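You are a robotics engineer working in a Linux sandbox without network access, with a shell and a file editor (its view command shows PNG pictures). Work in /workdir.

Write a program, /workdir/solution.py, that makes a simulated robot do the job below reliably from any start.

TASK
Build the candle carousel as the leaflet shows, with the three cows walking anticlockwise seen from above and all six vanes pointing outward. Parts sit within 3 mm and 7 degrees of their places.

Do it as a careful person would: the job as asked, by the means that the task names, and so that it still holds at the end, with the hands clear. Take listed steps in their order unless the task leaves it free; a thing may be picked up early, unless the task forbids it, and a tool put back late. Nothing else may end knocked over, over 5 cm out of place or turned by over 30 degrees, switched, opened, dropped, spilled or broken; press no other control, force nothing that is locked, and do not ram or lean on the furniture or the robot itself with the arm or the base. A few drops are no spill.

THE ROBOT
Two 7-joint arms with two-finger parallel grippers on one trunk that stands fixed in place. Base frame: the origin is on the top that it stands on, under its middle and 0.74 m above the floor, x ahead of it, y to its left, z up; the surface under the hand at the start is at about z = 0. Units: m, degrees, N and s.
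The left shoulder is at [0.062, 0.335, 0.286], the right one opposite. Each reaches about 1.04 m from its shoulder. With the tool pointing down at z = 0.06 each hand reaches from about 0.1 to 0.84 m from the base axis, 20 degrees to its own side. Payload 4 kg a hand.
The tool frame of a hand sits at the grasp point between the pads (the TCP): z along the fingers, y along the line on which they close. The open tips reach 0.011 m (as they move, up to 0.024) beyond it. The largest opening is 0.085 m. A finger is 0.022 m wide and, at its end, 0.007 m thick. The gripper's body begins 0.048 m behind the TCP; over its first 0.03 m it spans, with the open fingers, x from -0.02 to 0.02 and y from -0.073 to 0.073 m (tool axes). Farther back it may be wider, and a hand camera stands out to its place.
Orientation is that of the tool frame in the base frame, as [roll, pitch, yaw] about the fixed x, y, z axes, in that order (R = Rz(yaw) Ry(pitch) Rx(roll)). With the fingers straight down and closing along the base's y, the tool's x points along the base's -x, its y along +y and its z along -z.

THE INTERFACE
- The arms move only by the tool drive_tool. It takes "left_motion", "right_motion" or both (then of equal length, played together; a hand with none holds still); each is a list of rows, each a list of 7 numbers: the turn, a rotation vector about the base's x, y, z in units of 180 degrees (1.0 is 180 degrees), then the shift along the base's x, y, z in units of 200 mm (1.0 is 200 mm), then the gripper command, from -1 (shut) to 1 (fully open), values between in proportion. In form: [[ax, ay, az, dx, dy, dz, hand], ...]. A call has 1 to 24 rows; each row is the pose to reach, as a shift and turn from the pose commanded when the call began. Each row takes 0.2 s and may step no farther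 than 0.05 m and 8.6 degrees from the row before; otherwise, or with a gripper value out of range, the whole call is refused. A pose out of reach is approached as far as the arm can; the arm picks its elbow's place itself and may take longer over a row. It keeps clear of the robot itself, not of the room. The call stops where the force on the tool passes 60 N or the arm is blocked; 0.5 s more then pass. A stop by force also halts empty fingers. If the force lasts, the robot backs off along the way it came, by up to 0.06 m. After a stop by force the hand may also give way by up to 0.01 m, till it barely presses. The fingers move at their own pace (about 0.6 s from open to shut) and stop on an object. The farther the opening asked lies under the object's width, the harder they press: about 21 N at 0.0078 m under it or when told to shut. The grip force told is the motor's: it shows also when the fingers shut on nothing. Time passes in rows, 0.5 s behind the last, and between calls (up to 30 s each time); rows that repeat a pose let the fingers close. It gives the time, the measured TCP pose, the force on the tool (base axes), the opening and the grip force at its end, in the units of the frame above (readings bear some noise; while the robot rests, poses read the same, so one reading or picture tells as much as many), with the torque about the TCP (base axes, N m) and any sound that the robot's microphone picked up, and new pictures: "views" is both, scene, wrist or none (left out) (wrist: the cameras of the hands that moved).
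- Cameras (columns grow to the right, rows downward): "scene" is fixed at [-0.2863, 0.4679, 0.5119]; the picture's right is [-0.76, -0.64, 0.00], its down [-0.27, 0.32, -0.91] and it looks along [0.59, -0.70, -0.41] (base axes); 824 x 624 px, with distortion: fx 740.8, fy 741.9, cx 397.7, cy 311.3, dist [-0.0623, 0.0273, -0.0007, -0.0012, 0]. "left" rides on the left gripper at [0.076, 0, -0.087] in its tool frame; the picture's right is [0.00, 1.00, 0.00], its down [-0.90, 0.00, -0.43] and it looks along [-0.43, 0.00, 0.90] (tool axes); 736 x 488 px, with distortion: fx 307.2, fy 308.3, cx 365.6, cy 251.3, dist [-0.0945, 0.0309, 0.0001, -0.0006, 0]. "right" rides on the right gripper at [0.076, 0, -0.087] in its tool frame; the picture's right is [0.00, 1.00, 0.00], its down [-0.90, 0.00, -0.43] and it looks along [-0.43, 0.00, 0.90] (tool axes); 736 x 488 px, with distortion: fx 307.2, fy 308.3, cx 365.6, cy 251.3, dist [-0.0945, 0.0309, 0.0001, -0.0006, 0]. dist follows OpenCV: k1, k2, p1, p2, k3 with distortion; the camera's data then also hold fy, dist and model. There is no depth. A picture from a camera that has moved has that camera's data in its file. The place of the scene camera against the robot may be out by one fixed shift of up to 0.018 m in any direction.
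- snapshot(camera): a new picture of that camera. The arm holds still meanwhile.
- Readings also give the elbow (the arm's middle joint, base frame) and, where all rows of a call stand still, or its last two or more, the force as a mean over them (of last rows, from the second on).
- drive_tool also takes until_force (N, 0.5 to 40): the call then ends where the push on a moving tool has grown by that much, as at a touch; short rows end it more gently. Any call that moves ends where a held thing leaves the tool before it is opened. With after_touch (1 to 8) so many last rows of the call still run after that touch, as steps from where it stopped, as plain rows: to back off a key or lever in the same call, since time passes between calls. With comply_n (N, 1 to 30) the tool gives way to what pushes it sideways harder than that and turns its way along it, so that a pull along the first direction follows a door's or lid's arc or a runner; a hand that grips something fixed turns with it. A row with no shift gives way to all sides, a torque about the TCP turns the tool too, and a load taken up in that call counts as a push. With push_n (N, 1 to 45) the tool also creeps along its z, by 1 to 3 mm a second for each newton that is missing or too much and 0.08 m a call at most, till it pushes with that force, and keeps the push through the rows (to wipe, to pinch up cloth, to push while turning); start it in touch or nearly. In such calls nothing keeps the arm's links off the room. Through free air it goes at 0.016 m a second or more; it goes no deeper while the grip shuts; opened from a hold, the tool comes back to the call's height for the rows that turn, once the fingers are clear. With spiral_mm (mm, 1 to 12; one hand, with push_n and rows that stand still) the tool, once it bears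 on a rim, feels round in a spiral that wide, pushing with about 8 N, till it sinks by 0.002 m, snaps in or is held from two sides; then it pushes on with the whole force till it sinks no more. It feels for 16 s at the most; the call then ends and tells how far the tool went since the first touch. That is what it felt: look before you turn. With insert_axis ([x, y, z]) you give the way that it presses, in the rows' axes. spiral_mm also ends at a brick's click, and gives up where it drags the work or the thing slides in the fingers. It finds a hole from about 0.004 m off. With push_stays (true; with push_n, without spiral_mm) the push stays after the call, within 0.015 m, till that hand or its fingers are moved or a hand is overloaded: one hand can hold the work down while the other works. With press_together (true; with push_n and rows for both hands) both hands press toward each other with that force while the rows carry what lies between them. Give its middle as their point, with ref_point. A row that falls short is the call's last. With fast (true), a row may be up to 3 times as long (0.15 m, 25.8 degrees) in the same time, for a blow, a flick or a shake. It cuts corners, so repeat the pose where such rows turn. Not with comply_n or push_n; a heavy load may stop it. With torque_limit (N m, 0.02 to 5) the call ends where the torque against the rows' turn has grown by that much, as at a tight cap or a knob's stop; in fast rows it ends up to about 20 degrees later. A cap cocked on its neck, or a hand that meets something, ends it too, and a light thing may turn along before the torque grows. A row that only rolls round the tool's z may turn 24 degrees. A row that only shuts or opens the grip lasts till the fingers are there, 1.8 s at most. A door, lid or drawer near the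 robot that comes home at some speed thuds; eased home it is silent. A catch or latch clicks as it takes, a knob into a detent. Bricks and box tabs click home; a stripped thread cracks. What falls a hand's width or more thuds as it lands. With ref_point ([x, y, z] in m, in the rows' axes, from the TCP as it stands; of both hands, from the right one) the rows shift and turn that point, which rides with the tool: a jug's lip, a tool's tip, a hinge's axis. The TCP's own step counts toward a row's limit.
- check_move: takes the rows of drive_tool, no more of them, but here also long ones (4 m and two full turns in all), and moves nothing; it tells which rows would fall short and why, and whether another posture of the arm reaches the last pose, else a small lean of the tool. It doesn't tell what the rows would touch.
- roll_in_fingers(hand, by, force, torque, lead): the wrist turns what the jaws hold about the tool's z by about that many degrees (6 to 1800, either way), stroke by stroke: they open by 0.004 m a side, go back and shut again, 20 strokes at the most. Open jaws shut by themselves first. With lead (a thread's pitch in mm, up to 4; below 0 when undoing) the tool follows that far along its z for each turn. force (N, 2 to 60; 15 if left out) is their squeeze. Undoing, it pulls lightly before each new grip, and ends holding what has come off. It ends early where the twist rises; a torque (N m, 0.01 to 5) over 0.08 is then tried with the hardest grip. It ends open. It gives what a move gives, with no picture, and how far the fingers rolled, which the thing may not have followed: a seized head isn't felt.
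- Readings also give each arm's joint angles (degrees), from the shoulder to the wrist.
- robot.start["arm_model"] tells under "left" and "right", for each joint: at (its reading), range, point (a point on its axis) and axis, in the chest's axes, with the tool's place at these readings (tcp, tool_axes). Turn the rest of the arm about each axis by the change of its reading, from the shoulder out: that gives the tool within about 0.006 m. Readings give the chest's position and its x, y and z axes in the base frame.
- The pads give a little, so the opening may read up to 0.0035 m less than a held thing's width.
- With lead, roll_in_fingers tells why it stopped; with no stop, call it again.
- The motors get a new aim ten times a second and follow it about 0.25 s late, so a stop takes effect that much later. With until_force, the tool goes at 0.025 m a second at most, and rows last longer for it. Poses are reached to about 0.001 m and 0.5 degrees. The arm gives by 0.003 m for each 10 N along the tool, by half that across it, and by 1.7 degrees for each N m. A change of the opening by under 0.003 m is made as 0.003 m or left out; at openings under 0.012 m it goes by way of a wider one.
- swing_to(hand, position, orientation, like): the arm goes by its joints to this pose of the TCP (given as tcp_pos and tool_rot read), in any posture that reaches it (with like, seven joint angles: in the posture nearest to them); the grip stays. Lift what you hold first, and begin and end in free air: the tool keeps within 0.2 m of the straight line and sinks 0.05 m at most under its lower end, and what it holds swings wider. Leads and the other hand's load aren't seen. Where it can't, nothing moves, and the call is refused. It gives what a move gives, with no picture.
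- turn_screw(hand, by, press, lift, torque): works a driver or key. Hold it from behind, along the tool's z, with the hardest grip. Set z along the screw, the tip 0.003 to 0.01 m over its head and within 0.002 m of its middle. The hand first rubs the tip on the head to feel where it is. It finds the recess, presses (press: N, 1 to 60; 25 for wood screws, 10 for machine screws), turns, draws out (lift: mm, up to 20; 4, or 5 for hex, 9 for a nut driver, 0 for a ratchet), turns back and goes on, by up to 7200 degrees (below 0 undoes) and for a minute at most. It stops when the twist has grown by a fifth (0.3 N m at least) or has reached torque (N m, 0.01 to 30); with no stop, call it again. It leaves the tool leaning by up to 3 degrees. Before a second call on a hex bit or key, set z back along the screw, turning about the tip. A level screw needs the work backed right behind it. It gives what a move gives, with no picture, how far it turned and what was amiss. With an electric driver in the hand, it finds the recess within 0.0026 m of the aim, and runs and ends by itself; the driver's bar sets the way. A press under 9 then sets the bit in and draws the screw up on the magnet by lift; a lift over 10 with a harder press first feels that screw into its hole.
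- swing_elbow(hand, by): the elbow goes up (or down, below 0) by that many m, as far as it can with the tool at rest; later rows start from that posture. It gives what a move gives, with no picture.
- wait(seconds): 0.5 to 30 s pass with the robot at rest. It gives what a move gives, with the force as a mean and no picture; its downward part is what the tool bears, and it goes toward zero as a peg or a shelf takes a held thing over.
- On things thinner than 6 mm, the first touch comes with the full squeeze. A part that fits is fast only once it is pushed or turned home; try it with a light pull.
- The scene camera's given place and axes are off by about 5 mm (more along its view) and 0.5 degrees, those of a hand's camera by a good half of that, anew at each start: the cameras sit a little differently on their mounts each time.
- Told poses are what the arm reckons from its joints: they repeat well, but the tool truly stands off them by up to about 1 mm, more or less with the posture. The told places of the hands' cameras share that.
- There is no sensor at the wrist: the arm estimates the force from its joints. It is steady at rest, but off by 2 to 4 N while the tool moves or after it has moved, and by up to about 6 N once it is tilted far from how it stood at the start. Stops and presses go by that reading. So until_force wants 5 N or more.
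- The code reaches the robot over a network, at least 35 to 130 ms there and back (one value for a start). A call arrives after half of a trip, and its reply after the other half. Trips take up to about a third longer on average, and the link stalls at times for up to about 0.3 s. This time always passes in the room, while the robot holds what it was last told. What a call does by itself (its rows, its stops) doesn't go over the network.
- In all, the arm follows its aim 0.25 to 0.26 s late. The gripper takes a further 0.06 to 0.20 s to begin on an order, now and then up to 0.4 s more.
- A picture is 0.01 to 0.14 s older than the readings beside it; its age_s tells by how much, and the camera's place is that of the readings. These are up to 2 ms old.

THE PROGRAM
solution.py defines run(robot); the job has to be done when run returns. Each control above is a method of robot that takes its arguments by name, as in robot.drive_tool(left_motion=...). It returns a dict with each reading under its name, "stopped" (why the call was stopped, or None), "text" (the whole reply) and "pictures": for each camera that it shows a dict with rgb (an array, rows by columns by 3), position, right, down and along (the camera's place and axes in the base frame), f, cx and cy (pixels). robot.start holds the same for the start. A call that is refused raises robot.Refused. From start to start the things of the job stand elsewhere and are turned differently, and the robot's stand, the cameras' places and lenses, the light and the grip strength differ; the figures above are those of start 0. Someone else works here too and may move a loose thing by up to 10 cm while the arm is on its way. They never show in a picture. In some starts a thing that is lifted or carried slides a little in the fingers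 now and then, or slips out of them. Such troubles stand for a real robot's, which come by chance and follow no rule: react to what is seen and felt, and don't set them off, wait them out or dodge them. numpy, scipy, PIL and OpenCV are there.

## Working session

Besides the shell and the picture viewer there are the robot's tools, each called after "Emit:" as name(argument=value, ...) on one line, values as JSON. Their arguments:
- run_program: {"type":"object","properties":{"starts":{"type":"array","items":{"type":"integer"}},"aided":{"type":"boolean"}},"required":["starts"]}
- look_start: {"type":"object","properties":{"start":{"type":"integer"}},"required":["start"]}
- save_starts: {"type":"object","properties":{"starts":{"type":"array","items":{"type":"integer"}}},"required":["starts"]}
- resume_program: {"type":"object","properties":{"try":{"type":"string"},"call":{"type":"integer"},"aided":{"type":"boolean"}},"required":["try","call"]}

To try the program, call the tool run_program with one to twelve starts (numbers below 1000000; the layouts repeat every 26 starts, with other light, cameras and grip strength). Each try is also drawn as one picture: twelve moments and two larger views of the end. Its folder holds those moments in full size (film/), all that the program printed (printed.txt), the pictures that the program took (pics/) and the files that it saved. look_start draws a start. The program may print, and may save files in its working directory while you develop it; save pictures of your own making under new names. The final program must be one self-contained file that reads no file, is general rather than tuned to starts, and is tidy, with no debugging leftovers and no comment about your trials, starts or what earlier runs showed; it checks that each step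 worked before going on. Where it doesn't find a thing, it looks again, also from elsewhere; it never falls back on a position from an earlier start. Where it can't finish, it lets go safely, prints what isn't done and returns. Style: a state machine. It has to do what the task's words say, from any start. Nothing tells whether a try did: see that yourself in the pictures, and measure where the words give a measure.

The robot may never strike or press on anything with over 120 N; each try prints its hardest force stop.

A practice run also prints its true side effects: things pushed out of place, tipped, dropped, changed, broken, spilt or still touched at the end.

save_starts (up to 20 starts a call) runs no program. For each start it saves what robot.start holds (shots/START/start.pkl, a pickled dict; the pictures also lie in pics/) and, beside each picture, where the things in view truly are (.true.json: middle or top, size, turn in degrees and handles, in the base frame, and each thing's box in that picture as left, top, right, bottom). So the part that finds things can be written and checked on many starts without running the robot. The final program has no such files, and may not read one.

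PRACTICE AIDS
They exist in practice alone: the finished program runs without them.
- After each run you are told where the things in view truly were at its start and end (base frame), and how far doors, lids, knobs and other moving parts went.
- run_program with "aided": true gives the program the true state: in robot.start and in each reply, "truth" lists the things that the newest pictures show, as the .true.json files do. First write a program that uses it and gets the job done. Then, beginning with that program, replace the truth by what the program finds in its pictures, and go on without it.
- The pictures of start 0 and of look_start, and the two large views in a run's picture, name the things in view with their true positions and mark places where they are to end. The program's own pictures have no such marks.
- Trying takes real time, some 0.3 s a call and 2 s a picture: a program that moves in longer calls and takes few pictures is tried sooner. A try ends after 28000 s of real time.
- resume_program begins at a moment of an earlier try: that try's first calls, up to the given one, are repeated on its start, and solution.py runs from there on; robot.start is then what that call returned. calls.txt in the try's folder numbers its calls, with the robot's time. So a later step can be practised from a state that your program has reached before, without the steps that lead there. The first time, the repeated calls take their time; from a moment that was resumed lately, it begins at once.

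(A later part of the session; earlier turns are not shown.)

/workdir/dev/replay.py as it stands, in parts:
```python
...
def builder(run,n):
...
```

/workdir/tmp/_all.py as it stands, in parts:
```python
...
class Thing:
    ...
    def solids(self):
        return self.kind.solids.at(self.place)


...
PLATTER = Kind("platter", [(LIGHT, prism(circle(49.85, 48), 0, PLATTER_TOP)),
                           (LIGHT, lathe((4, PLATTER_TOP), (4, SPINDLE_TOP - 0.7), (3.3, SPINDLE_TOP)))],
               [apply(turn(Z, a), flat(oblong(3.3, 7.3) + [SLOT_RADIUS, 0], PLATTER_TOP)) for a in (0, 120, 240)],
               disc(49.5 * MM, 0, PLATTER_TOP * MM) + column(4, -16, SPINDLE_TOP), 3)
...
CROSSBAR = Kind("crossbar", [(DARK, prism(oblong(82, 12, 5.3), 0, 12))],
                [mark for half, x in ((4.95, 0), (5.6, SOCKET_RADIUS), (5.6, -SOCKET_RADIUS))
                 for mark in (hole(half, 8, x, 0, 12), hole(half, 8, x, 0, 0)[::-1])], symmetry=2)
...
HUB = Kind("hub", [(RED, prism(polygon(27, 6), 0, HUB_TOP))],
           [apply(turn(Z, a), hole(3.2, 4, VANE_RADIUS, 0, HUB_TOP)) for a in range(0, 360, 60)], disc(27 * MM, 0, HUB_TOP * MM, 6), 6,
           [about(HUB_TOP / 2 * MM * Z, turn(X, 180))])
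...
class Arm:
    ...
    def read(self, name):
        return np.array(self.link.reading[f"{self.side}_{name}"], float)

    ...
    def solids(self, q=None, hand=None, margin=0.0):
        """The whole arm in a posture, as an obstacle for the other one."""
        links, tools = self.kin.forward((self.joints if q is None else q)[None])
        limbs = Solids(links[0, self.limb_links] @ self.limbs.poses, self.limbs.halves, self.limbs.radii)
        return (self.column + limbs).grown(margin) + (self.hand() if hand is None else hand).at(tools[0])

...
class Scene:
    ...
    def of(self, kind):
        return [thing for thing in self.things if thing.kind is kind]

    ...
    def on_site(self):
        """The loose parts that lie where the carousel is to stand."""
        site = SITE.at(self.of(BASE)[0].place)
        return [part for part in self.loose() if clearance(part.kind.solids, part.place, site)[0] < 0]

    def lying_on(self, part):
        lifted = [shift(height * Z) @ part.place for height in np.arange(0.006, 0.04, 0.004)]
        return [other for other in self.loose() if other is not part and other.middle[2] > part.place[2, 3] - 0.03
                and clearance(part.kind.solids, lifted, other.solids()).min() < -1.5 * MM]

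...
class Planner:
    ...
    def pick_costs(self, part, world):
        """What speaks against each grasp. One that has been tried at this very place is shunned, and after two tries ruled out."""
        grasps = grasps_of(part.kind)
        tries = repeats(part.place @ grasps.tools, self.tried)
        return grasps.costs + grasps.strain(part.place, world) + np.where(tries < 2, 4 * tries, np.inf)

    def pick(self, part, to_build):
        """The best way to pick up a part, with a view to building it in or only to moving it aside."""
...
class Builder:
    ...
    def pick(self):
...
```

```bash
cd /workdir
for s in 259; do grep -v "^\[[0-9]* [0-9]*s [0-9]*r\]    fine" runs/027_start$s/log.txt | awk '/CARRY seat 8/{f=1} f' | cut -c1-230 | head -120; done
```

```text
[728 1087s 1572r] CARRY seat 8 cost 0.61 w24 o30 z[ 0.01 -0.01 -1.  ] x[-1.   -0.   -0.01] tip[-0.24 -0.77  1.58]
[730 1092s 1578r] DROP crossbar left [282.72 -79.31 191.87]
[732 1095s 1581r] TROUBLE the crossbar slipped in the left hand
[732 1095s 1581r] RECOVER 
[734 1097s 1583r] SURVEY 
[788 1214s 1757r] CHOOSE 
[788 1214s 1760r] PICK right vane ASIDE at [367.34  90.81   7.41] up[-0.23 -0.33  0.92] cost 1.17 w10 o24 z[ 0.26  0.   -0.97] x[0.97 0.   0.26] tip[0.58 0.   4.21]
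[794 1244s 1788r]   sight vane (-0.6 -0.7 0.1 / -0.1 0.6 0.1) s0.79/c0.97 s0.75/c0.96 s0.70/c0.97
[798 1251s 1795r] EXAMINE 
[799 1251s 1797r]   measure 1 vane (0.2 -0.6 0.8 / -0.5 0.3 0.4) s0.77/c0.77
[799 1251s 1797r] LAY_DOWN 
[802 1255s 1805r]   measure 1 vane (-0.2 0.4 -0.4 / 2.1 -0.1 -0.3) s0.81/c0.86
[813 1265s 1820r]   sight vane (0.6 -0.6 -1.3 / -0.5 -1.1 0.6) s0.80/c0.98 s0.75/c0.98 s0.75/c0.98
[813 1265s 1820r] CHOOSE 
[813 1265s 1822r] PICK left vane ASIDE at [417.08 215.4   10.49] up[ 0.1  -0.96  0.25] cost 1.84 w77 o85 z[ 0.    0.97 -0.26] x[0.   0.26 0.97] tip[33.45  0.48  8.22]
[818 1277s 1834r]   sight vane (0.5 -0.8 0.5 / 0.5 0.4 0.8) s0.87/c0.96 s0.62/c0.79 s0.60/c0.79
[822 1284s 1842r] EXAMINE 
[823 1284s 1844r]   measure 1 vane (0.4 0.4 0.1 / 0.1 -0.3 -0.2) s0.89/c0.94
[823 1284s 1844r] LAY_DOWN 
[827 1294s 1858r]   measure 1 vane (-0.3 0.4 -0.0 / 0.7 0.3 -0.0) s0.89/c0.95
[838 1307s 1875r]   sight vane (0.1 -0.5 -0.1 / -0.9 0.1 0.3) s0.91/c0.98 s0.60/c0.80 s0.58/c0.76
[838 1307s 1875r] CHOOSE 
[838 1307s 1877r] PICK left crossbar at [390.56 150.48   5.96] up[-0.  0.  1.] cost 2.09 w24 o38 z[ 0.  0. -1.] x[-1.  0.  0.] tip[40.   0.   2.5]
[842 1320s 1889r]   sight crossbar (0.0 0.0 0.0 / 0.0 0.0 0.0) s0.35/c-0.96
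[842 1320s 1889r] TROUBLE the crossbar is not where it was expected
[842 1320s 1889r] RECOVER 
[842 1320s 1889r] SURVEY 
[893 1437s 2027r] CHOOSE 
[893 1437s 2030r] PICK left vane ASIDE at [ 140.82 -222.88   10.99] up[ 0.09 -0.96  0.26] cost 1.33 w77 o85 z[ 0.    0.97 -0.26] x[0.   0.26 0.97] tip[33.45  2.9   7.57]
[897 1460s 2049r]   sight vane (0.6 -0.2 -0.5 / -0.8 -0.0 0.4) s0.91/c0.97 s0.64/c0.72 s0.55/c0.82
[901 1468s 2057r] EXAMINE 
[902 1468s 2059r]   measure 1 vane (0.7 0.4 0.0 / 1.3 -0.0 0.0) s0.91/c0.95
[902 1468s 2059r] LAY_DOWN 
[904 1473s 2066r]   measure 1 vane (-0.0 -0.5 0.6 / -0.2 0.6 0.6) s0.88/c0.93
[914 1482s 2078r]   sight vane (-0.3 0.5 -0.1 / -0.4 0.1 0.5) s0.87/c0.97 s0.63/c0.75 s0.60/c0.69
[914 1482s 2078r] CHOOSE 
[914 1482s 2085r] PICK left hub ASIDE at [107.7  -31.48  13.13] up[-0. -0.  1.] cost 0.39 w54 o68 z[ 0.22  0.13 -0.97] x[-0.84 -0.48 -0.26] tip[-0.45 -0.26 14.43]
[918 1492s 2095r]   sight hub (1.2 -0.0 -0.1 / 0.0 -0.2 -0.1) s0.91/c0.90 s0.88/c0.92
[922 1498s 2102r] EXAMINE 
[923 1498s 2103r]   measure 1 hub (-0.6 -0.6 0.4 / -0.0 0.2 0.1) s0.93/c0.92
[923 1498s 2103r] LAY_DOWN 
[924 1501s 2109r] DROP hub left [293.91 -26.22 285.05]
[926 1505s 2114r] TROUBLE the hub slipped in the left hand
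[926 1505s 2114r] RECOVER 
[928 1507s 2116r] SURVEY 
[980 1630s 2250r] CHOOSE 
[980 1630s 2258r] TROUBLE no crossbar can be reached
[980 1630s 2258r] RECOVER 
[980 1630s 2258r] SURVEY 
[1036 1778s 2416r] CHOOSE 
[1036 1778s 2428r] TROUBLE no crossbar can be reached
[1036 1778s 2428r] RECOVER 
[1036 1778s 2428r] SURVEY 
[1088 1925s 2577r] CHOOSE 
[1088 1925s 2593r] TROUBLE no crossbar can be reached
[1088 1925s 2593r] RECOVER 
[1088 1925s 2593r] SURVEY 
[1140 2059s 2729r] CHOOSE 
[1140 2059s 2750r] TROUBLE no crossbar can be reached
[1140 2059s 2750r] RECOVER 
[1140 2059s 2750r] SURVEY 
[1186 2186s 2878r] CHOOSE 
[1186 2186s 2889r] TROUBLE no crossbar can be reached
[1186 2186s 2889r] RECOVER 
[1186 2186s 2889r] SURVEY 
[1239 2339s 3039r] CHOOSE 
[1239 2339s 3047r] TROUBLE no crossbar can be reached
[1239 2339s 3047r] RECOVER 
[1239 2339s 3047r] SURVEY 
[1291 2477s 3182r] CHOOSE 
[1291 2477s 3194r] TROUBLE no crossbar can be reached
[1291 2477s 3194r] RECOVER 
[1291 2477s 3194r] SURVEY 
[1346 2629s 3355r] CHOOSE 
[1346 2629s 3368r] TROUBLE no crossbar can be reached
[1346 2629s 3368r] RECOVER 
[1346 2629s 3368r] SURVEY 
[1397 2768s 3506r] CHOOSE 
[1397 2768s 3506r] GIVE_UP 
[1403 2787s 3521r] END 8
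```

```bash
cd /workdir && cat src/l_plan.py
```

```text
# ------------------------------------------------------------------ choosing grasps, postures and places

PASS_COST = 2.0
HOVER, RAKE_GAP = 4 * MM, 5 * MM
TABLE_MIDDLE = np.array([0.28, 0, 0])
Pick = collections.namedtuple("Pick", "cost hand part grasp posture to_build")
Drag = collections.namedtuple("Drag", "cost hand part tool posture way pressed")
Fitting = collections.namedtuple("Fitting", "cost seat same grasp posture")
Meeting = collections.namedtuple("Meeting", "cost grasp giving taking")
Resting = collections.namedtuple("Resting", "cost place posture")


def cheapest(options, count=1, usable=bool):
    """The cheapest usable one of the first so many options that are not None, or else of the next so many."""
    options, found = filter(None, options), None
    for _ in range(3):
        found = found or next(filter(usable, sorted(itertools.islice(options, count), key=lambda option: option[0])[:4]), None)
    return found


def posture_for(hand, poses, world):
    """The cost of the best posture at the first pose from which straight moves reach the others, and that posture."""
    for q, cost in itertools.islice(zip(*hand.postures(poses[0], world)), 5):
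        if hand.follow(q, poses[1:], world) is not None:
            return 0.3 * cost, q
    return None


def repeats(tools, earlier):
    """For each pose of the tool, how many of the earlier ones were much the same."""
    return sum((norm(tools[:, :3, 3] - tool[:3, 3]) < 0.015) & (np.abs(tools[:, :3, 1] @ tool[:3, 1]) > 0.9)
               & (tools[:, :3, 2] @ tool[:3, 2] > 0.9) for tool in earlier)


class Planner:
    def __init__(self, scene, hands):
        self.scene, self.hands = scene, hands
        self.tried, self.dragged, self.watched, self.takers_for = [], [], [], {}

    def room_for(self, hand, *without):
        """The world of one hand while the other is parked."""
        return self.scene.solids(*without) + hand.other.solids(hand.other.parked(), hand_solids(OPEN), 0.01)

    def next_move(self):
        """What brings the job on: clearing the site and what the carousel would hem in, then fetching a part that is due."""
        scene, kind = self.scene, self.scene.open_seats()[0].kind
        scene.level_round_parts()
        on_site, due = scene.on_site(), [part for part in scene.loose() if part.kind is kind]
        if not due:
            raise Trouble(f"no {kind.name} was found")
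        if len(on_site) > 1 or on_site and on_site[0] not in due:
            return self.fetch(on_site, False)
        return self.fetch([part for part in scene.loose() if part not in due and self.hemmed_in(part)], False) or self.fetch(on_site or due, True)

    def hemmed_in(self, part):
        """Whether a part lies so near the base that it will be hard to get at when its turn comes."""
        if norm(part.middle - self.scene.of(BASE)[0].middle) > 0.18:
            return False
        fixed = self.scene.solids(*self.scene.loose())
        now, later = (self.pick_costs(part, world).min() for world in (fixed, fixed + self.scene.carousel(part.kind)))
        return later > 1.9 and (later > now + 0.5 or np.isinf(now))

    def fetch(self, parts, to_build):
        """The pick that gets hold of one of these parts, or else the pick or drag that helps to free one."""
        scene, centre = self.scene, self.scene.of(BASE)[0].middle
        covering = [other for part in parts for other in scene.lying_on(part)]
        free = sorted((part for part in parts if not scene.lying_on(part)),
                      key=lambda part: self.pick_costs(part, scene.solids(part)).min() + 10 * norm(part.middle - centre))
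        hindering = (other for part in parts for other in self.hindering(part, to_build))
        return (cheapest((self.pick(part, to_build) for part in free), 2)
                or cheapest(self.pick(part, False) for part in itertools.chain(covering, hindering, parts))
                or cheapest(map(self.drag, covering + parts)))

    def hindering(self, part, to_build):
        """The loose neighbours of a part without which it could be picked up."""
        things = self.scene.things
        near = [other for other in self.scene.loose() if other is not part and clearance(part.kind.solids, part.place, other.solids(), 0.1)[0] < 0.08]
        for other in sorted(near, key=lambda other: norm(other.middle - part.middle)):
            self.scene.things = [thing for thing in things if thing is not other]
            freed = self.pick(part, to_build)
            self.scene.things = things
            if freed:
                yield other

    def goals(self, part):
        return [(seat, same) for seat in self.scene.open_seats() if seat.kind is part.kind for same in same_places(part.kind)]

    def fitting_costs(self, part, grasps):
        """For each goal and grasp, what speaks against building the part in so."""
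        goals, world = self.goals(part), self.scene.solids(part)
        costs = np.full((len(goals), len(grasps)), np.inf)
        for row, (seat, same) in zip(costs, goals):
            row[grasps.final] = grasps[grasps.final].building(part.kind, self.scene.goal(seat) @ same, world)
        return costs

    def takers(self, part):
        """Grasps worth passing the part to, and for each hand what it costs to build it in by way of each."""
        key = part.kind, len(self.scene.built)
        if key not in self.takers_for:
            grasps, world = grasps_of(part.kind), self.scene.solids(part)
            final = grasps[grasps.final]
            costs = final.costs + np.min([final.building(part.kind, self.scene.goal(seat), world) for seat in self.scene.open_seats()], 0)
            last = final[final.best(costs, 3, 60)]
            takers = last + grasps[grasps.best(grasps.costs, 1)]
            rests = np.full((2, len(takers)), np.inf)
            for side, i in itertools.product(range(2), range(len(last))):
                fitting = self.fitting(self.hands[side], part, last[i])
                rests[side, i] = fitting.cost if fitting else np.inf
            steps = takers.passing(takers) + takers.costs + PASS_COST
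            for _ in range(2):
                rests = np.minimum(rests, (steps + rests[::-1, None]).min(2))
            self.takers_for[key] = takers, rests + takers.costs + PASS_COST
        return self.takers_for[key]

    def pick_costs(self, part, world):
        """What speaks against each grasp. One that has been tried at this very place is shunned, and after two tries ruled out."""
        grasps = grasps_of(part.kind)
        tries = repeats(part.place @ grasps.tools, self.tried)
        return grasps.costs + grasps.strain(part.place, world) + np.where(tries < 2, 4 * tries, np.inf)

    def pick(self, part, to_build):
        """The best way to pick up a part, with a view to building it in or only to moving it aside."""
        costs = self.pick_costs(part, self.scene.solids(part))
        chosen = grasps_of(part.kind).best(costs, 4, 160)
        grasps, costs = grasps_of(part.kind)[chosen], costs[chosen]

        def option(hand, i, rest, direct):
            tool, world = part.place @ grasps.tools[i], self.room_for(hand, part)
            entry = way_out(tool, -tool[:3, 2], hand_solids(grasps.openings[i]), self.scene.solids(), STAND_OFF)
            found = posture_for(hand, [entry, tool, shift(0.06 * Z) @ tool], world)
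            if found and direct:
                fitting = self.fitting(hand, part, grasps[i])
                found, rest = fitting and found, fitting and fitting.cost
            return found and Pick(costs[i] + found[0] + rest, hand, part, grasps[i], found[1], to_build)

        def best(rests, direct=False):
            order = sorted(np.argwhere(np.isfinite(rests)), key=lambda pair: costs[pair[1]] + rests[pair[0], pair[1]])
            return cheapest((option(self.hands[side], i, rests[side, i], direct) for side, i in order), 10,
                            lambda pick: pick.hand.route(pick.posture, self.room_for(pick.hand), pick.grasp.openings[0]))

        if not to_build or not len(grasps):
            return best(np.zeros((2, len(grasps))))
        plan = best(np.tile(self.fitting_costs(part, grasps).min(0), (2, 1)), True)
        if plan and plan.cost < costs[0] + PASS_COST + 2:
            return plan
        takers, rests = self.takers(part)
        return cheapest([plan, best((grasps.passing(takers) + rests[::-1, None]).min(2) + 0.5)], 2)

    def ways_out(self, part):
        """The best few free ways to slide a part, each with what it will then cost to pick it up, also if it lags and strays."""
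        start, beside = part.place, join([self.scene.room()] + [thing.solids() for thing in self.scene.others(part)])
        touch = min(clearance(part.kind.solids, start, beside)[0], 2 * MM) - 1.5 * MM
        ways = [length * level(degrees) for degrees in range(0, 360, 20) for length in (0.025, 0.05, 0.09)]
        ways = [way for way in ways if clearance(part.kind.solids, [shift(k / 8 * way) @ start for k in range(1, 9)], beside).min() > touch]

        def remoteness(spot):
            return 10 * norm(spot - TABLE_MIDDLE) + 50 * sum(max(0.22 - norm((spot - hand.kin.shoulder)[:2]), 0) for hand in self.hands)

        def rough(way):
            there = Thing(part.kind, shift(way) @ start)
            return (min(self.pick_costs(there, TABLE + beside).min(), 8) - 30 * clearance(part.kind.solids, there.place, beside, 0.04)[0]
                    + remoteness(there.middle))

        def pick_cost(way):
            part.place = shift(way) @ start
            pick = self.pick(part, False)
            part.place = start
            return min(pick.cost, 10) if pick else 10

        def close(way):
            ends = [way] + [0.75 * apply(turn(Z, degrees), way) for degrees in (-20, 20)]
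            return np.mean([pick_cost(end) for end in ends]) + 20 * norm(way) + remoteness(part.middle + way), way

        return sorted(map(close, sorted(ways, key=rough)[:16]), key=lambda way: way[0])[:5]

    def drag(self, part):
        """How to draw a part that cannot be gripped to where it can, with the shut fingers behind it or else pressed on it."""
        scene, pads, world = self.scene, hand_solids(0), self.scene.solids(part)
        leans = [(0, 0)] + list(itertools.product((18, 32), range(0, 360, 45)))
        tips = np.array([turn(level(about_axis), lean) @ turn(Z, heading) @ turn(X, 180) @ shift(-tip_reach(0) * Z)
                         for lean, about_axis in leans for heading in range(0, 360, 30)])

        def closing_in(tools, direction, solids, gap):
            for _ in range(8):
                tools[:, :3, 3] += np.outer(clearance(pads, tools, solids, 0.05) - gap, direction)
            return tools

        body, underside = apply(part.place, part.shape.pieces[0].mean(0)), clearance(part.kind.solids, part.place, TABLE, 1)[0]
        on_top = closing_in(shift(body + 0.03 * Z) @ tips, -Z, part.solids(), 0)
        low = closing_in(shift((body + part.middle) / 2) @ tips, -Z, TABLE, max(underside, 0) + 3 * MM)

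        def options(gain, way, tools, pressed):
            coming = [clearance(pads, tools @ shift(-step * Z), world if pressed else scene.solids(), 0.012) for step in (0, 0.01, 0.025, STAND_OFF)]
            gaps = np.min(coming + [clearance(pads, shift(share * way) @ tools, world, 0.012) for share in (0.25, 0.5, 0.75, 1)], 0)
            off_middle = norm((tools[:, :3, 3] + tip_reach(0) * tools[:, :3, 2] - part.middle)[:, :2])
            costs = (gain + 0.004 / np.maximum(gaps, MM) + (np.arccos(-tools[:, 2, 2].clip(-1, 1)) / 0.5) ** 2
                     + (4 if pressed else 40 * off_middle) + 4 * repeats(tools, self.dragged))
            return [(cost, way, tool, hand, pressed) for cost, tool in zip(costs[gaps > 2 * MM], tools[gaps > 2 * MM]) for hand in self.hands]

        def option(cost, way, tool, hand, pressed):
            entry = way_out(tool, -tool[:3, 2], pads, scene.solids(), STAND_OFF)
            found = posture_for(hand, [entry, tool, shift(way) @ tool, shift(way + 0.04 * Z) @ tool], self.room_for(hand, part))
            return found and Drag(cost + found[0], hand, part, tool, found[1], way, pressed)

        order = []
        for gain, way in self.ways_out(part):
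            behind = closing_in(shift(-0.07 * unit(way)) @ low, unit(way), part.solids(), RAKE_GAP)
            behind = behind[clearance(pads, shift(2.5 * RAKE_GAP * unit(way)) @ behind, part.solids()) < 0]
            order += options(gain, way, on_top, True) + options(gain, way + RAKE_GAP * unit(way), behind, False)
        order.sort(key=lambda each: each[0])
        return cheapest(itertools.starmap(option, order), 8, lambda drag: drag.hand.route(drag.posture, self.room_for(drag.hand), 0))

    def fitting(self, hand, part, grasp, now=False):
        """The best seat for a part that is held so, and the posture over it; for now, with a free way there."""
        narrow = Grasps(grasp.tools, grasp.widths, np.minimum(grasp.widths + 4 * MM, OPEN), grasp.costs, grasp.final)
        grasps = grasp + narrow
        goals, costs, world = self.goals(part), self.fitting_costs(part, grasps) + [0, 0.3], self.room_for(hand, part)
        loaded = hand_solids(grasp.widths[0]) + part.kind.solids.at(inverse(grasp.tools[0]))

        def option(k, i):
            seat, same = goals[k]
            tool = self.scene.goal(seat) @ same @ grasp.tools[0]
            entry = way_out(self.scene.mouths(seat)[0] @ same @ grasp.tools[0], Z, loaded, world, 0.02)
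            found = posture_for(hand, [entry, tool, tool @ shift(-STAND_OFF * Z)], world)
            return found and Fitting(costs[k, i] + found[0], seat, same, grasps[i], found[1])

        best = costs.min(1)
        return cheapest((option(k, costs[k].argmin()) for k in np.argsort(best)[:np.isfinite(best).sum()]), 6,
                        lambda fitting: not now or hand.route(fitting.posture, world))

    def passing(self, giver):
        """The best way to pass on the part in a hand."""
        takers, rests = self.takers(giver.part)
        costs = giver.grasp.passing(takers)[0] + rests[self.hands.index(giver.other)]
        return cheapest((self.meeting(giver, takers[i], costs[i]) for i in takers.best(costs, 1, 16)), 3)

    def meeting(self, giver, grasp, cost):
        """Where the hands can meet, low over the work top and with each arm on its own side."""
        taker, world = giver.other, self.scene.solids(giver.part)
        give, take = giver.grasp.tools[0], grasp.tools[0]
        apart = give[:3, 2] - take[:3, 2]
        upward = -give[:3, 2] - take[:3, 2] + 0.05 * give[:3, 0]
        own = frame(upward, apart, (give[:3, 3] + take[:3, 3]) / 2)
        spots = np.array(list(itertools.product((0.24, 0.32), (-0.1, 0.02, 0.1, 0.18), (0.09, 0.13, 0.18, 0.24, 0.3),
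                                                (-35, 0, 35), (-40, -20, 0, 20, 40), (-20, 0, 20))))
        side = 90 if taker.side == "left" else -90
        places = np.array([upright(spot[:3], side + spot[3]) @ turn(X, spot[4]) @ turn(Y, spot[5]) for spot in spots]) @ inverse(own)
        stand_off = take @ shift(-1.6 * STAND_OFF * Z)
        both = join([giver.hand().at(give), giver.hand().at(give @ shift(-STAND_OFF * Z)),
                     hand_solids(grasp.openings[0]).at(take), hand_solids(grasp.openings[0]).at(stand_off)])
        over_base = norm(spots[:, :2] - self.scene.of(BASE)[0].place[:2, 3]) < 0.12
        wishes = 5 * spots[:, 2] + np.abs(spots[:, 3:]) @ [0.004, 0.005, 0.006] + over_base + np.abs(spots[:, 1] - 0.05)
        wishes[clearance(both, places, world, 0.03) < 0.025] = np.inf

        def option(k):
            giving = posture_for(giver, [places[k] @ give, places[k] @ give @ shift(-STAND_OFF * Z)], world + taker.column)
            if giving:
                taking = posture_for(taker, [places[k] @ stand_off, places[k] @ take], world + giver.solids(giving[1], PALM))
                return taking and Meeting(cost + 0.5 * (wishes[k] + giving[0] + taking[0]), grasp, giving[1], taking[1])

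        return cheapest(map(option, np.argsort(wishes)[:min(np.isfinite(wishes).sum(), 80)]), 8,
                        lambda meeting: giver.route(meeting.giving, self.room_for(giver, giver.part)))

    def resting(self, hand):
        """A free place on the work top for the part in a hand, which keeps its lie if the hand is over it; a pillar is tipped over."""
        part, scene = hand.part, self.scene
        loaded, world = hand.hand().at(hand.grasp.tools[0]), self.room_for(hand, part)
        lies = [pose(part.place[:3, :3]) @ shift(-part.shape.middle)]
        if hand.tool[2, 2] > -0.5:
            lies = [align(hand.tool[:3, 2], -Z) @ lies[0]]
        if part.kind is PILLAR and abs(part.place[2, 2]) > 0.5:
            lies = [turn(level(degrees), 65) @ lies[0] for degrees in range(0, 360, 90)]
        lies = [shift((0.1 + MM - clearance(loaded, shift(0.1 * Z) @ lie, TABLE, 1)[0]) * Z) @ lie for lie in lies]
        spots = np.array(list(itertools.product(np.arange(0.12, 0.46, 0.02), np.arange(scene.wall + 0.12, 0.3, 0.02), [0], range(0, 360, 45))))
        places = (np.array([upright(spot[:3], spot[3]) for spot in spots])[:, None] @ np.array(lies)).reshape(-1, 4, 4)
        standing_about = join([scene.room(), hand.column, hand.other.column] + [thing.solids() for thing in scene.others(part)])
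        gaps = clearance(part.kind.solids, places, standing_about, 0.05)
        from_site = norm(places[:, :2, 3] - scene.of(BASE)[0].place[:2, 3])
        costs = 60 * (0.05 - gaps) + 30 * np.maximum(0.19 - from_site, 0) + 3 * norm(places[:, :2, 3] - TABLE_MIDDLE[:2])
        costs[gaps < 0.008] = np.inf
        later = world + scene.carousel()

        def option(k):
            tool, strain = places[k] @ hand.grasp.tools[0], hand.grasp.strain(shift(2 * MM * Z) @ places[k], later, 100)[0]
            found = np.isfinite(strain) and posture_for(hand, [way_out(tool, Z, hand.hand(), world, 0.03), tool, tool @ shift(-STAND_OFF * Z)], world)
            return found and Resting(costs[k] + strain + found[0], places[k], found[1])

        return cheapest(map(option, np.argsort(costs)[:min(np.isfinite(costs).sum(), 400)]), 12, lambda resting: hand.route(resting.posture, world))

    def lookout(self, holder, seat):
        """A posture of the free arm from which its camera sees the held part go into its seat."""
        watcher, part = holder.other, holder.part
        goal = self.scene.goal(seat)
        lift = part.middle[2] - apply(goal, part.shape.middle)[2]
        seated = shift(-lift * Z) @ holder.tool
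        things = self.scene.solids(part)
        swept = join([holder.hand().at(holder.tool), holder.hand().at(seated), hand_solids(holder.grasp.openings[0]).at(seated @ shift(-STAND_OFF * Z))])
        world = things + swept + holder.solids()
        hover = shift((seat.depth + HOVER) * Z)
        centre = goal[:3, 3] + (seat.depth / 2 + HOVER) * Z
        marks = apply(hover @ shift(-lift * Z) @ part.place, part.shape.patches[0][::2])
        weights = 1 / np.maximum(norm(marks - centre), 0.015)
        hiding = Hulls.around(hand_solids(holder.width).at(hover @ seated) + join(thing.solids() for thing in self.scene.others(part)))
        own_sight = unit((apply(hover @ seated, CAMERA[:3, 3]) - centre) * [1, 1, 0])
        tools, wishes = [], []
        earlier = [unit(eye - centre) for watched_seat, eye in self.watched if watched_seat is seat]
        for azimuth, elevation in itertools.product(range(0, 360, 15), (20, 30, 42, 54)):
            way = unit(level(azimuth) + math.tan(math.radians(elevation)) * Z)
            wish = 5 * np.average(hiding.hide(marks, centre + 0.17 * way, 2 * MM), weights=weights)
            wish += 3 * (way @ own_sight) ** 2 + elevation / (12 if part.kind is HUB else 50) + sum(way @ before > 0.9 for before in earlier)
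            for distance, aside, roll in itertools.product((0.14, 0.17, 0.21), ((0, -22), (0, 0), (28, -10), (-28, -10)), range(0, 360, 45)):
                camera = frame(-way, np.cross(Z, way), centre + distance * way) @ turn(Z, roll) @ turn(X, aside[1]) @ turn(Y, aside[0])
                tools.append(camera @ inverse(CAMERA))
                wishes.append(wish + 8 * distance)
        tools = np.array(tools)
        wishes = np.array(wishes) + (np.arccos(-tools[:, 2, 2]) / 1.1) ** 2
        wrists = tools[:, :3, 3] - 0.3 * tools[:, :3, 2]
        own_side = (wrists - centre) @ unit(watcher.kin.shoulder - holder.kin.shoulder)
        wishes += 3 * np.maximum(norm(wrists - watcher.kin.shoulder) - 0.5, 0) + 5 * np.maximum(0.12 - own_side, 0)
        order = np.argsort(wishes)[:3000]
        order = order[clearance(watcher.hand(), tools[order], world, 0.02) > 0.015]

        def option(k):
            found = posture_for(watcher, tools[k:k + 1], world)
            return found and (wishes[k] + found[0], found[1])

        found = cheapest(map(option, order[:600]), 16, lambda found: watcher.route(found[1], watcher.surroundings()))
        if not found:
            return watcher.parked()
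        self.watched.append((seat, apply(watcher.kin.tool_at(found[1]), CAMERA[:3, 3])))
        return found[1]
```

```bash
cd /workdir && export OPENBLAS_NUM_THREADS=1 && cat dev/lib.py dev/replay.py | head -80; ls runs/027_start259/state* | tail -22 | tr '\n' ' '; cat src/j_grasps.py
```

```text
import glob,json,pickle,sys,time,os
_src=''.join(open(f).read() for f in sorted(glob.glob('/workdir/src/*.py')))
open('/workdir/tmp/_all.py','w').write(_src)
exec(compile(_src,'/workdir/tmp/_all.py','exec'))
np.set_printoptions(precision=4,suppress=True,linewidth=200)
def load_start(s): return pickle.load(open(f'/workdir/shots/{s%26}/start.pkl','rb'))
def load_pic(path):
    d=json.load(open(path[:-4]+'.json')); d['rgb']=cv2.imread(path)[:,:,::-1].copy(); return d
def pic_pose(d): return frame(d['along'],np.array(d['right']),d['position'])
def proj(d,pts):
    c=apply(inverse(pic_pose(d)),pts); x,y=c[:,0]/c[:,2],c[:,1]/c[:,2]; r=x*x+y*y; k=d['dist']
    g=1+k[0]*r+k[1]*r*r
    return np.stack([d['f']*(x*g+2*k[2]*x*y+k[3]*(r+2*x*x))+d['cx'],d['fy']*(y*g+k[2]*(r+2*y*y)+2*k[3]*x*y)+d['cy']],1),c[:,2]
def ray(d,uv):
    K=np.array([[d['f'],0,d['cx']],[0,d['fy'],d['cy']],[0,0,1]]); n=cv2.undistortPoints(np.array([[uv]],float),K,np.array(d['dist'],float))[0,0]
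    T=pic_pose(d); return T[:3,3],unit(T[:3,:3]@[n[0],n[1],1])
def triang(obs):
    A=np.zeros((3,3));b=np.zeros(3)
    for d,uv in obs:
        o,r=ray(d,uv); M=np.eye(3)-np.outer(r,r); A+=M; b+=M@o
    return np.linalg.solve(A,b)
def onplane(d,uv,z=0):
    o,r=ray(d,uv); return o+r*(z-o[2])/r[2]
def survey_pics(s):
    return [load_pic(f) for f in sorted(glob.glob(f'/workdir/runs/00[678]_start{s}/pics/*.png')) if '000_' not in f]
def survey_files(s):
    return [f for f in sorted(glob.glob(f'/workdir/runs/00[678]_start{s}/pics/*.png')) if '000_' not in f]
def truth(s):
    return json.load(open(f'/workdir/shots/{s%26}/pics/000_scene.true.json'))['things']
# replay helpers: builder(run,n) from a saved state, views_between(b,run,lo,hi)
import os,sys
__name__='x';exec(open('/workdir/dev/t_fake.py').read().split("Hand.look=")[0]);exec(open('/workdir/dev/draw.py').read())
def builder(run,n):
    d=pickle.load(open(f'/workdir/runs/{run}/state{n:04d}.pkl','rb'))
    class R: start=dict(load_start(0),**d['reading'])
    b=_B[0]=Builder(R);restore(b,d)
    for h in b.hands:
        for m in snaps(run):
            s=pickle.load(open(f'/workdir/runs/{run}/snap{m:04d}.pkl','rb'))
            if s['side']==h.side:
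                l=Lens(s['picture']);l.offset,l.table_tone=h.lens.offset,h.lens.table_tone;h.lens=l;break
    return b
def views_between(b,run,lo,hi):
    vs=[]
    for m in snaps(run):
        if lo<m<=hi:
            d=pickle.load(open(f'/workdir/runs/{run}/snap{m:04d}.pkl','rb'));b.link.reading.update(d['reading'])
            b.link.call=lambda *a,**k:{'pictures':{d['side']:d['picture']}}
            vs.append(b.hands[int(d['side']=='right')].look());vs[-1].n=m
    return vs
def listing(sc):
    for t in sc.things:
        seat=[SEATS.index(s) for s,p in sc.built.items() if p is t]
        if t.kind in PARTS or t.kind is BASE: print(f'  {t.kind.name:9s}',t.middle*1e3,'up',t.place[2,:3],f'yaw {np.degrees(np.arctan2(t.place[1,0],t.place[0,0])):.0f} s{t.support:.2f} c{t.cover:.2f}',seat)
def at_snap(run,n,count=2):
    """builder and views as they were when snapshot n (the last of count) was taken"""
    d=pickle.load(open(f'/workdir/runs/{run}/snap{n:04d}.pkl','rb'))
    class R: start=dict(load_start(0),**d['reading'])
    b=_B[0]=Builder(R);restore(b,d['state']);vs=[]
    for m in range(n-count+1,n+1):
        s=pickle.load(open(f'/workdir/runs/{run}/snap{m:04d}.pkl','rb'));h=b.hands[int(s['side']=='right')]
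        l=Lens(s['picture']);l.offset,l.table_tone=h.lens.offset,h.lens.table_tone;h.lens=l
        b.link.call=lambda *a,**k:{'pictures':{s['side']:s['picture']}};vs.append(h.look());vs[-1].age=s['picture'].get('age_s')
    return b,vs
runs/027_start259/state0734.pkl runs/027_start259/state0788.pkl runs/027_start259/state0798.pkl runs/027_start259/state0813.pkl runs/027_start259/state0822.pkl runs/027_start259/state0838.pkl runs/027_start259/state0842.pkl runs/027_start259/state0893.pkl runs/027_start259/state0901.pkl runs/027_start259/state0914.pkl runs/027_start259/state0922.pkl runs/027_start259/state0926.pkl runs/027_start259/state0928.pkl runs/027_start259/state0980.pkl runs/027_start259/state1036.pkl runs/027_start259/state1088.pkl runs/027_start259/state1140.pkl runs/027_start259/state1186.pkl runs/027_start259/state1239.pkl runs/027_start259/state1291.pkl runs/027_start259/state1346.pkl runs/027_start259/state1397.pkl 

# ------------------------------------------------------------------ ways to hold a part

STAND_OFF = 0.05
ROUND = range(0, 360, 15)


def patch(x, y, z):
    """Points spread over a face or line; each coordinate is a number or a range in millimetres."""
    spans = [np.linspace(*span, 5) if np.ndim(span) else [span] for span in (x, y, z)]
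    return MM * np.array(list(itertools.product(*spans)), float)


def pinch(one, other, closing, back, pitches=ROUND, turns=(0,), final=False, cost=0.0, depths=(-2, 0.5, 3, 6, 10), sides=(-9, -5, 0, 5, 9)):
    """Grasps in which the pads close along an axis on two faces. The hand stands toward back, pitched about
    that axis; the point between the faces lies so many millimetres deep and aside on the pads."""
    middle, width = (one.mean(0) + other.mean(0)) / 2, round(abs((one.mean(0) - other.mean(0)) @ closing), 4)
    tip, grasps = tip_reach(width), []
    for pitch, sign, depth, side in itertools.product(pitches, (1, -1), depths, sides):
        z = -apply(turn(closing, pitch), back)
        tool = frame(z, sign * np.cross(closing, z), middle) @ shift((side * MM, 0, depth * MM - tip))
        held = min(np.minimum(tip - seen[:, 2], 0.011 - np.abs(seen[:, 0])).max() for seen in (apply(inverse(tool), face) for face in (one, other)))
        if held > 2.4 * MM:
            grasps += [(turn(Z, degrees) @ tool, width, cost + np.interp(held / MM, (2.4, 4.5, 7), (2, 0.5, 0)) + 0.03 * abs(side), final) for degrees in turns]
    return grasps


def across(axis, half, x, y, z):
    """Two faces that lie so far to either side of a patch."""
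    return patch(x, y, z) + half * MM * axis, patch(x, y, z) - half * MM * axis, axis


def root_edges(degrees):
    """The two long edges of a vane's root that the pads meet when they close at this roll, and the direction of the hand."""
    closing = apply(turn(X, degrees), Y)
    corner = np.sign(closing) * [0, 4.8, 6.2]
    return *(patch((1, 19), sign * corner[1], 6.2 + sign * corner[2]) for sign in (1, -1)), closing, np.cross(X, closing)


HALF, SLOPES = range(0, 180, 15), (-135, -120, -90, -60, -45, 45, 60, 90, 120, 135)
FAMILIES = {
    PLATTER: [pinch(*across(Y, 4, 0, 0, (106, 130)), Z, [0], HALF, True, 0, [18], [0]),
              pinch(*across(Y, 4, 0, 0, (90, 120)), Z, [-60, -40, -20, 20, 40, 60], HALF[::2], True, 0.5, [5, 12], [0]),
              pinch(*across(Y, 4, 0, 0, (40, 60)), Z, [-90, -60, 60, 90], HALF[::2], False, 1, [8], [0])],
    COW: [pinch(patch(23.4, (-4, 4), 22.7), patch(-18.7, (-4, 4), (19, 24)), X, Z, final=True),
          pinch(*across(Y, 6, (-14, 6), 0, (15, 25)), Z, final=True, cost=0.2, depths=(3, 8, 12), sides=(-5, 0, 5)),
          pinch(patch(14.2, (-5, 5), 1.4), patch(-20.8, (-5, 5), 1.4), X, Z, cost=0.6, sides=(-7, 0, 7)),
          pinch(*across(Y, 6.9, (-14, 8), 0, 1.4), -Z, range(-60, 61, 15), cost=0.8, depths=(3, 6), sides=[0]),
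          pinch(patch((-5, 5), (-2, 2), 28), patch((-5, 5), (-2, 2), -9), Z, Y, cost=0.8, depths=(3, 6), sides=[0])],
    PILLAR: [pinch(*across(Y, 9, 0, 0, (98, 112)), Z, range(-20, 21, 10), HALF, True, 0, [10], [0]),
             pinch(*across(Y, 7, 0, 0, (45, 70)), Z, SLOPES, HALF[::2], True, 0.5, (0.5, 4, 8), (-5, 0, 5))],
    CANDLE: [pinch(*across(Y, 7, 0, 0, (28, 48)), Z, range(-30, 31, 15), HALF, True, 0, [12], [0]),
             pinch(*across(Y, 7, 0, 0, (22, 46)), Z, SLOPES, HALF[::2], True, 0.5, (0.5, 4, 8), (-5, 0, 5)),
             pinch(*across(Y, 7, 0, 0, (30, 46)), Z, [-50, -40, 40, 50], [0], True, 1, (3.2, 4.2), (-7.5, -6.5, 6.5, 7.5)),
             pinch(*across(Y, 7, 0, 0, (-8, 8)), Z, [-120, -105, -90, -75, -60, 60, 75, 90, 105, 120], [0], False, 0, (3, 4, 5), (-7, -4, 0, 4, 7))],
    CROSSBAR: [pinch(*across(Y, 12, (x - 9, x + 9), 0, (2, 10)), Z, final=True, cost=abs(x) / 60, depths=(0.5, 3.5), sides=[0])
               for x in (-40, -20, 0, 20, 40)]
    + [pinch(*across(Z, 6, (x - 9, x + 9), (-9, 9), 6), Y, cost=1, depths=(-2, 6), sides=[0]) for x in (-30, 30)],
    HUB: [pinch(*across(X, 27, 0, (-9, 9), (3, 22)), Z, turns=(0, 60, 120), final=True, depths=(-2, 2, 7), sides=(-5, 0, 5)),
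          pinch(*across(Z, 12.5, (-20, 20), (-20, 20), 12.5), X, ROUND[::2], cost=1, depths=(-10, 0), sides=[0])],
    VANE: [pinch(*across(Y, 4.8, (-3, 15.5), 0, (1.5, 11)), Z, final=True, depths=(0.5, 3, 5), sides=(-6, -3, 0, 3, 6)),
           pinch(apply(BLADE, patch(71.8, (-9, 9), 0)), patch(-4.9, (-3.5, 3.5), (2, 11)), X, Z, cost=0.3),
           pinch(patch((-2, 2), (-2, 2), 12.4), patch((-2, 2), (-2, 2), -8.6), Z, Y, cost=0.6, depths=(2, 4), sides=(-5, 0, 5)),
           pinch(*across(Z, 6.2, (8, 24), (-4, 4), 6.2), Y, cost=0.6, depths=(0.5, 3), sides=(-2, 0)),
           pinch(*across(X, 3, 0, (-2, 2), (-7.5, -2)), Z, cost=2.2, depths=(0.5, 3), sides=(-8, -4, 0, 4, 8)),
           pinch(*(apply(BLADE, patch((46, 64), (-12, 12), z)) for z in (1, -1)), BLADE[:3, 2], BLADE[:3, 1],
                 cost=0.8, depths=(-6, 0, 6), sides=[0]),
           pinch(*across(Y, 4.8, (16, 32), 0, (1, 5)), -Z, range(-45, 46, 15), cost=1, depths=(1, 2.5), sides=(-4, 0, 4))]
    + [pinch(*root_edges(roll), [side + pitch for side in (0, 180) for pitch in range(-45, 46, 15)],
             cost=1.2 if roll == 52 else 1.8, depths=(3, 5, 7), sides=(-8, -4, 0, 4, 8)) for roll in (18, 35, 52, 72, 110, 128, 155)]}


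class Grasps:
    """Ways to hold a part: tool poses in its frame, the widths held and opened to, and which can build it in."""

    def __init__(self, *columns):
        self.columns = self.tools, self.widths, self.openings, self.costs, self.final = [np.asarray(column) for column in columns]

    def __getitem__(self, chosen):
        return Grasps(*(column[np.atleast_1d(chosen)] for column in self.columns))

    def __len__(self):
        return len(self.costs)

    def __add__(self, other):
        return Grasps(*map(np.concatenate, zip(self.columns, other.columns)))

    def best(self, costs, each, most=1000):
        """The indices of the cheapest grasps, with only so many from each direction."""
        ways = np.column_stack([self.tools[:, :3, 1:3].reshape(-1, 6).round(2), 10 * self.widths]) + 0.0
        ways, counts, chosen = np.unique(ways, axis=0, return_inverse=True)[1].ravel(), collections.Counter(), []
        for i in np.argsort(costs, kind="stable")[:np.isfinite(costs).sum()]:
            counts[ways[i]] += 1
            if counts[ways[i]] <= each:
                chosen.append(i)
        return np.array(chosen[:most], int)

    def gaps(self, place, world, openings, steps):
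        """The least gap of the hand to the world, at these steps along the tool."""
        gaps = np.full(len(self), 0.012)
        for opening, step in itertools.product(np.unique(openings), steps):
            which = np.flatnonzero((openings == opening) & (gaps > -0.002))
            gaps[which] = np.minimum(gaps[which], clearance(hand_solids(opening), place @ self.tools[which] @ shift(step * Z), world, 0.012))
        return gaps

    def room(self, place, world):
        """The least gap of the hand while it comes, shuts and lifts, or the other way round."""
        return np.min([self.gaps(place, world, self.openings, [0, -0.02, -STAND_OFF]), self.gaps(place, world, self.widths, [0]),
                       self.gaps(shift(0.025 * Z) @ place, world, self.widths, [0])], 0)

    def strain(self, place, world, most_lean=70):
        """What speaks against holding a part so at a place: nearness to other things, and lean."""
        lean = np.degrees(np.arccos(np.clip(-(place @ self.tools)[:, 2, 2], -1, 1)))
        strain, good = np.full(len(self), np.inf), lean < most_lean
        gaps = self[good].room(place, world)
        strain[good] = np.where(gaps > 0.8 * MM, 0.002 / np.maximum(gaps, 0.5 * MM) + (lean[good] / 50) ** 2, np.inf)
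        return strain

    def building(self, kind, place, world):
        """The strain of building a part in at a place, and more as far as it is hidden there from the hand's camera."""
        strain, marks = self.strain(place, world, 55), apply(shift(0.012 * Z) @ place, kind.shape.patches[0][::6])
        hiding = Hulls.around(world.only(norm(world.poses[:, :3, 3] - place[:3, 3]) < 0.16))
        for i in np.flatnonzero(np.isfinite(strain)):
            strain[i] += 3 * hiding.hide(marks, apply(shift(0.012 * Z) @ place @ self.tools[i], CAMERA[:3, 3]), MM).mean()
        return strain

    def passing(self, takers):
        """What speaks against passing the part from each of these grasps to each of the takers."""
        strain = np.full((len(self), len(takers)), np.inf)
        for i, (tool, opening) in enumerate(zip(self.tools, self.openings)):
            apart = np.degrees(np.arccos(np.clip(takers.tools[:, :3, 2] @ tool[:3, 2], -1, 1)))
            good = np.flatnonzero(apart > 65)
            giver = join([hand_solids(self.widths[i]), hand_solids(opening), finger_solids(opening).at(shift(-0.02 * Z))]).at(tool)
            gaps = np.minimum(takers[good].gaps(np.eye(4), giver, takers.openings[good], [0, -0.02, -STAND_OFF]),
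                              takers[good].gaps(np.eye(4), giver, takers.widths[good], [0]))
            strain[i, good] = np.where(gaps > 3 * MM, 0.008 / np.maximum(gaps, MM) + ((apart[good] - 100) / 80) ** 2, np.inf)
        return strain


@functools.cache
def grasps_of(kind):
    grasps = Grasps(*zip(*[(tool, width, min(width + 2 * spare, OPEN), cost + extra, final)
                           for family in FAMILIES[kind] for tool, width, cost, final in family
                           for spare, extra in ((0.007, 0), (0.003, 0.5), (0.002, 1.2))[:2 + (kind is VANE)] if not extra or width < 0.075]))
    return grasps[(grasps.gaps(np.eye(4), kind.solids, grasps.widths + 3.7 * MM, [0]) > MM)
                  & (grasps.gaps(np.eye(4), kind.solids, grasps.openings, [0.003, -0.015, -0.03]) > MM)]
```

```bash
cd /workdir && export OPENBLAS_NUM_THREADS=1 && cat > tmp/a.py <<'EOF'
exec(open('/workdir/dev/replay.py').read())
for n in (788,893,980,1088):
    b=builder('027_start259',n);sc=b.scene;print(n);
    for t in sc.things:
        if t.kind in (CROSSBAR,HUB,PLATTER): print(f'  {t.kind.name:9s}',t.middle*1e3,'up',t.place[2,:3],f'yaw {np.degrees(np.arctan2(t.place[1,0],t.place[0,0])):.0f}')
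    c=sc.of(CROSSBAR)[0];print('on site',[t.kind.name for t in sc.on_site()],'lying on',[t.kind.name for t in sc.lying_on(c)])
    costs=b.planner.pick_costs(c,sc.solids(c));print('finite',np.isfinite(costs).sum(),costs.min())
    print(b.planner.pick(c,True) and 1,b.planner.pick(c,False) and 1)
EOF
timeout 560 python3 tmp/a.py
```

```text
788
  platter   [282.4  -79.65  95.16] up [ 0. -0.  1.] yaw 59
  hub       [107.66 -31.65  12.92] up [-0. -0.  1.] yaw 145
  crossbar  [390.56 150.48   5.96] up [-0.  0.  1.] yaw 67
on site [] lying on ['vane', 'vane']
finite 0 inf
None None
893
  platter   [282.22 -79.53  94.58] up [ 0. -0.  1.] yaw 59
  hub       [107.7  -31.48  13.13] up [-0. -0.  1.] yaw 145
  crossbar  [  91.55 -136.77    5.96] up [-0. -0.  1.] yaw 30
on site [] lying on ['vane']
finite 32 1.1452145261245366
1 1
980
  platter   [281.95 -79.65  95.01] up [-0. -0.  1.] yaw 59
  hub       [367.92  22.14  26.78] up [ 0.5   0.86 -0.  ] yaw 84
  crossbar  [328.11 346.94  11.72] up [ 0.   -0.85  0.52] yaw -0
on site [] lying on []
finite 0 inf
None None
1088
  platter   [282.26 -79.76  94.7 ] up [ 0. -0.  1.] yaw 59
  hub       [367.92  22.23  27.33] up [0.5  0.87 0.  ] yaw 84
  crossbar  [326.71 349.24   8.82] up [ 0.04 -0.83  0.56] yaw -1
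on site [] lying on []
finite 0 inf
None None
```

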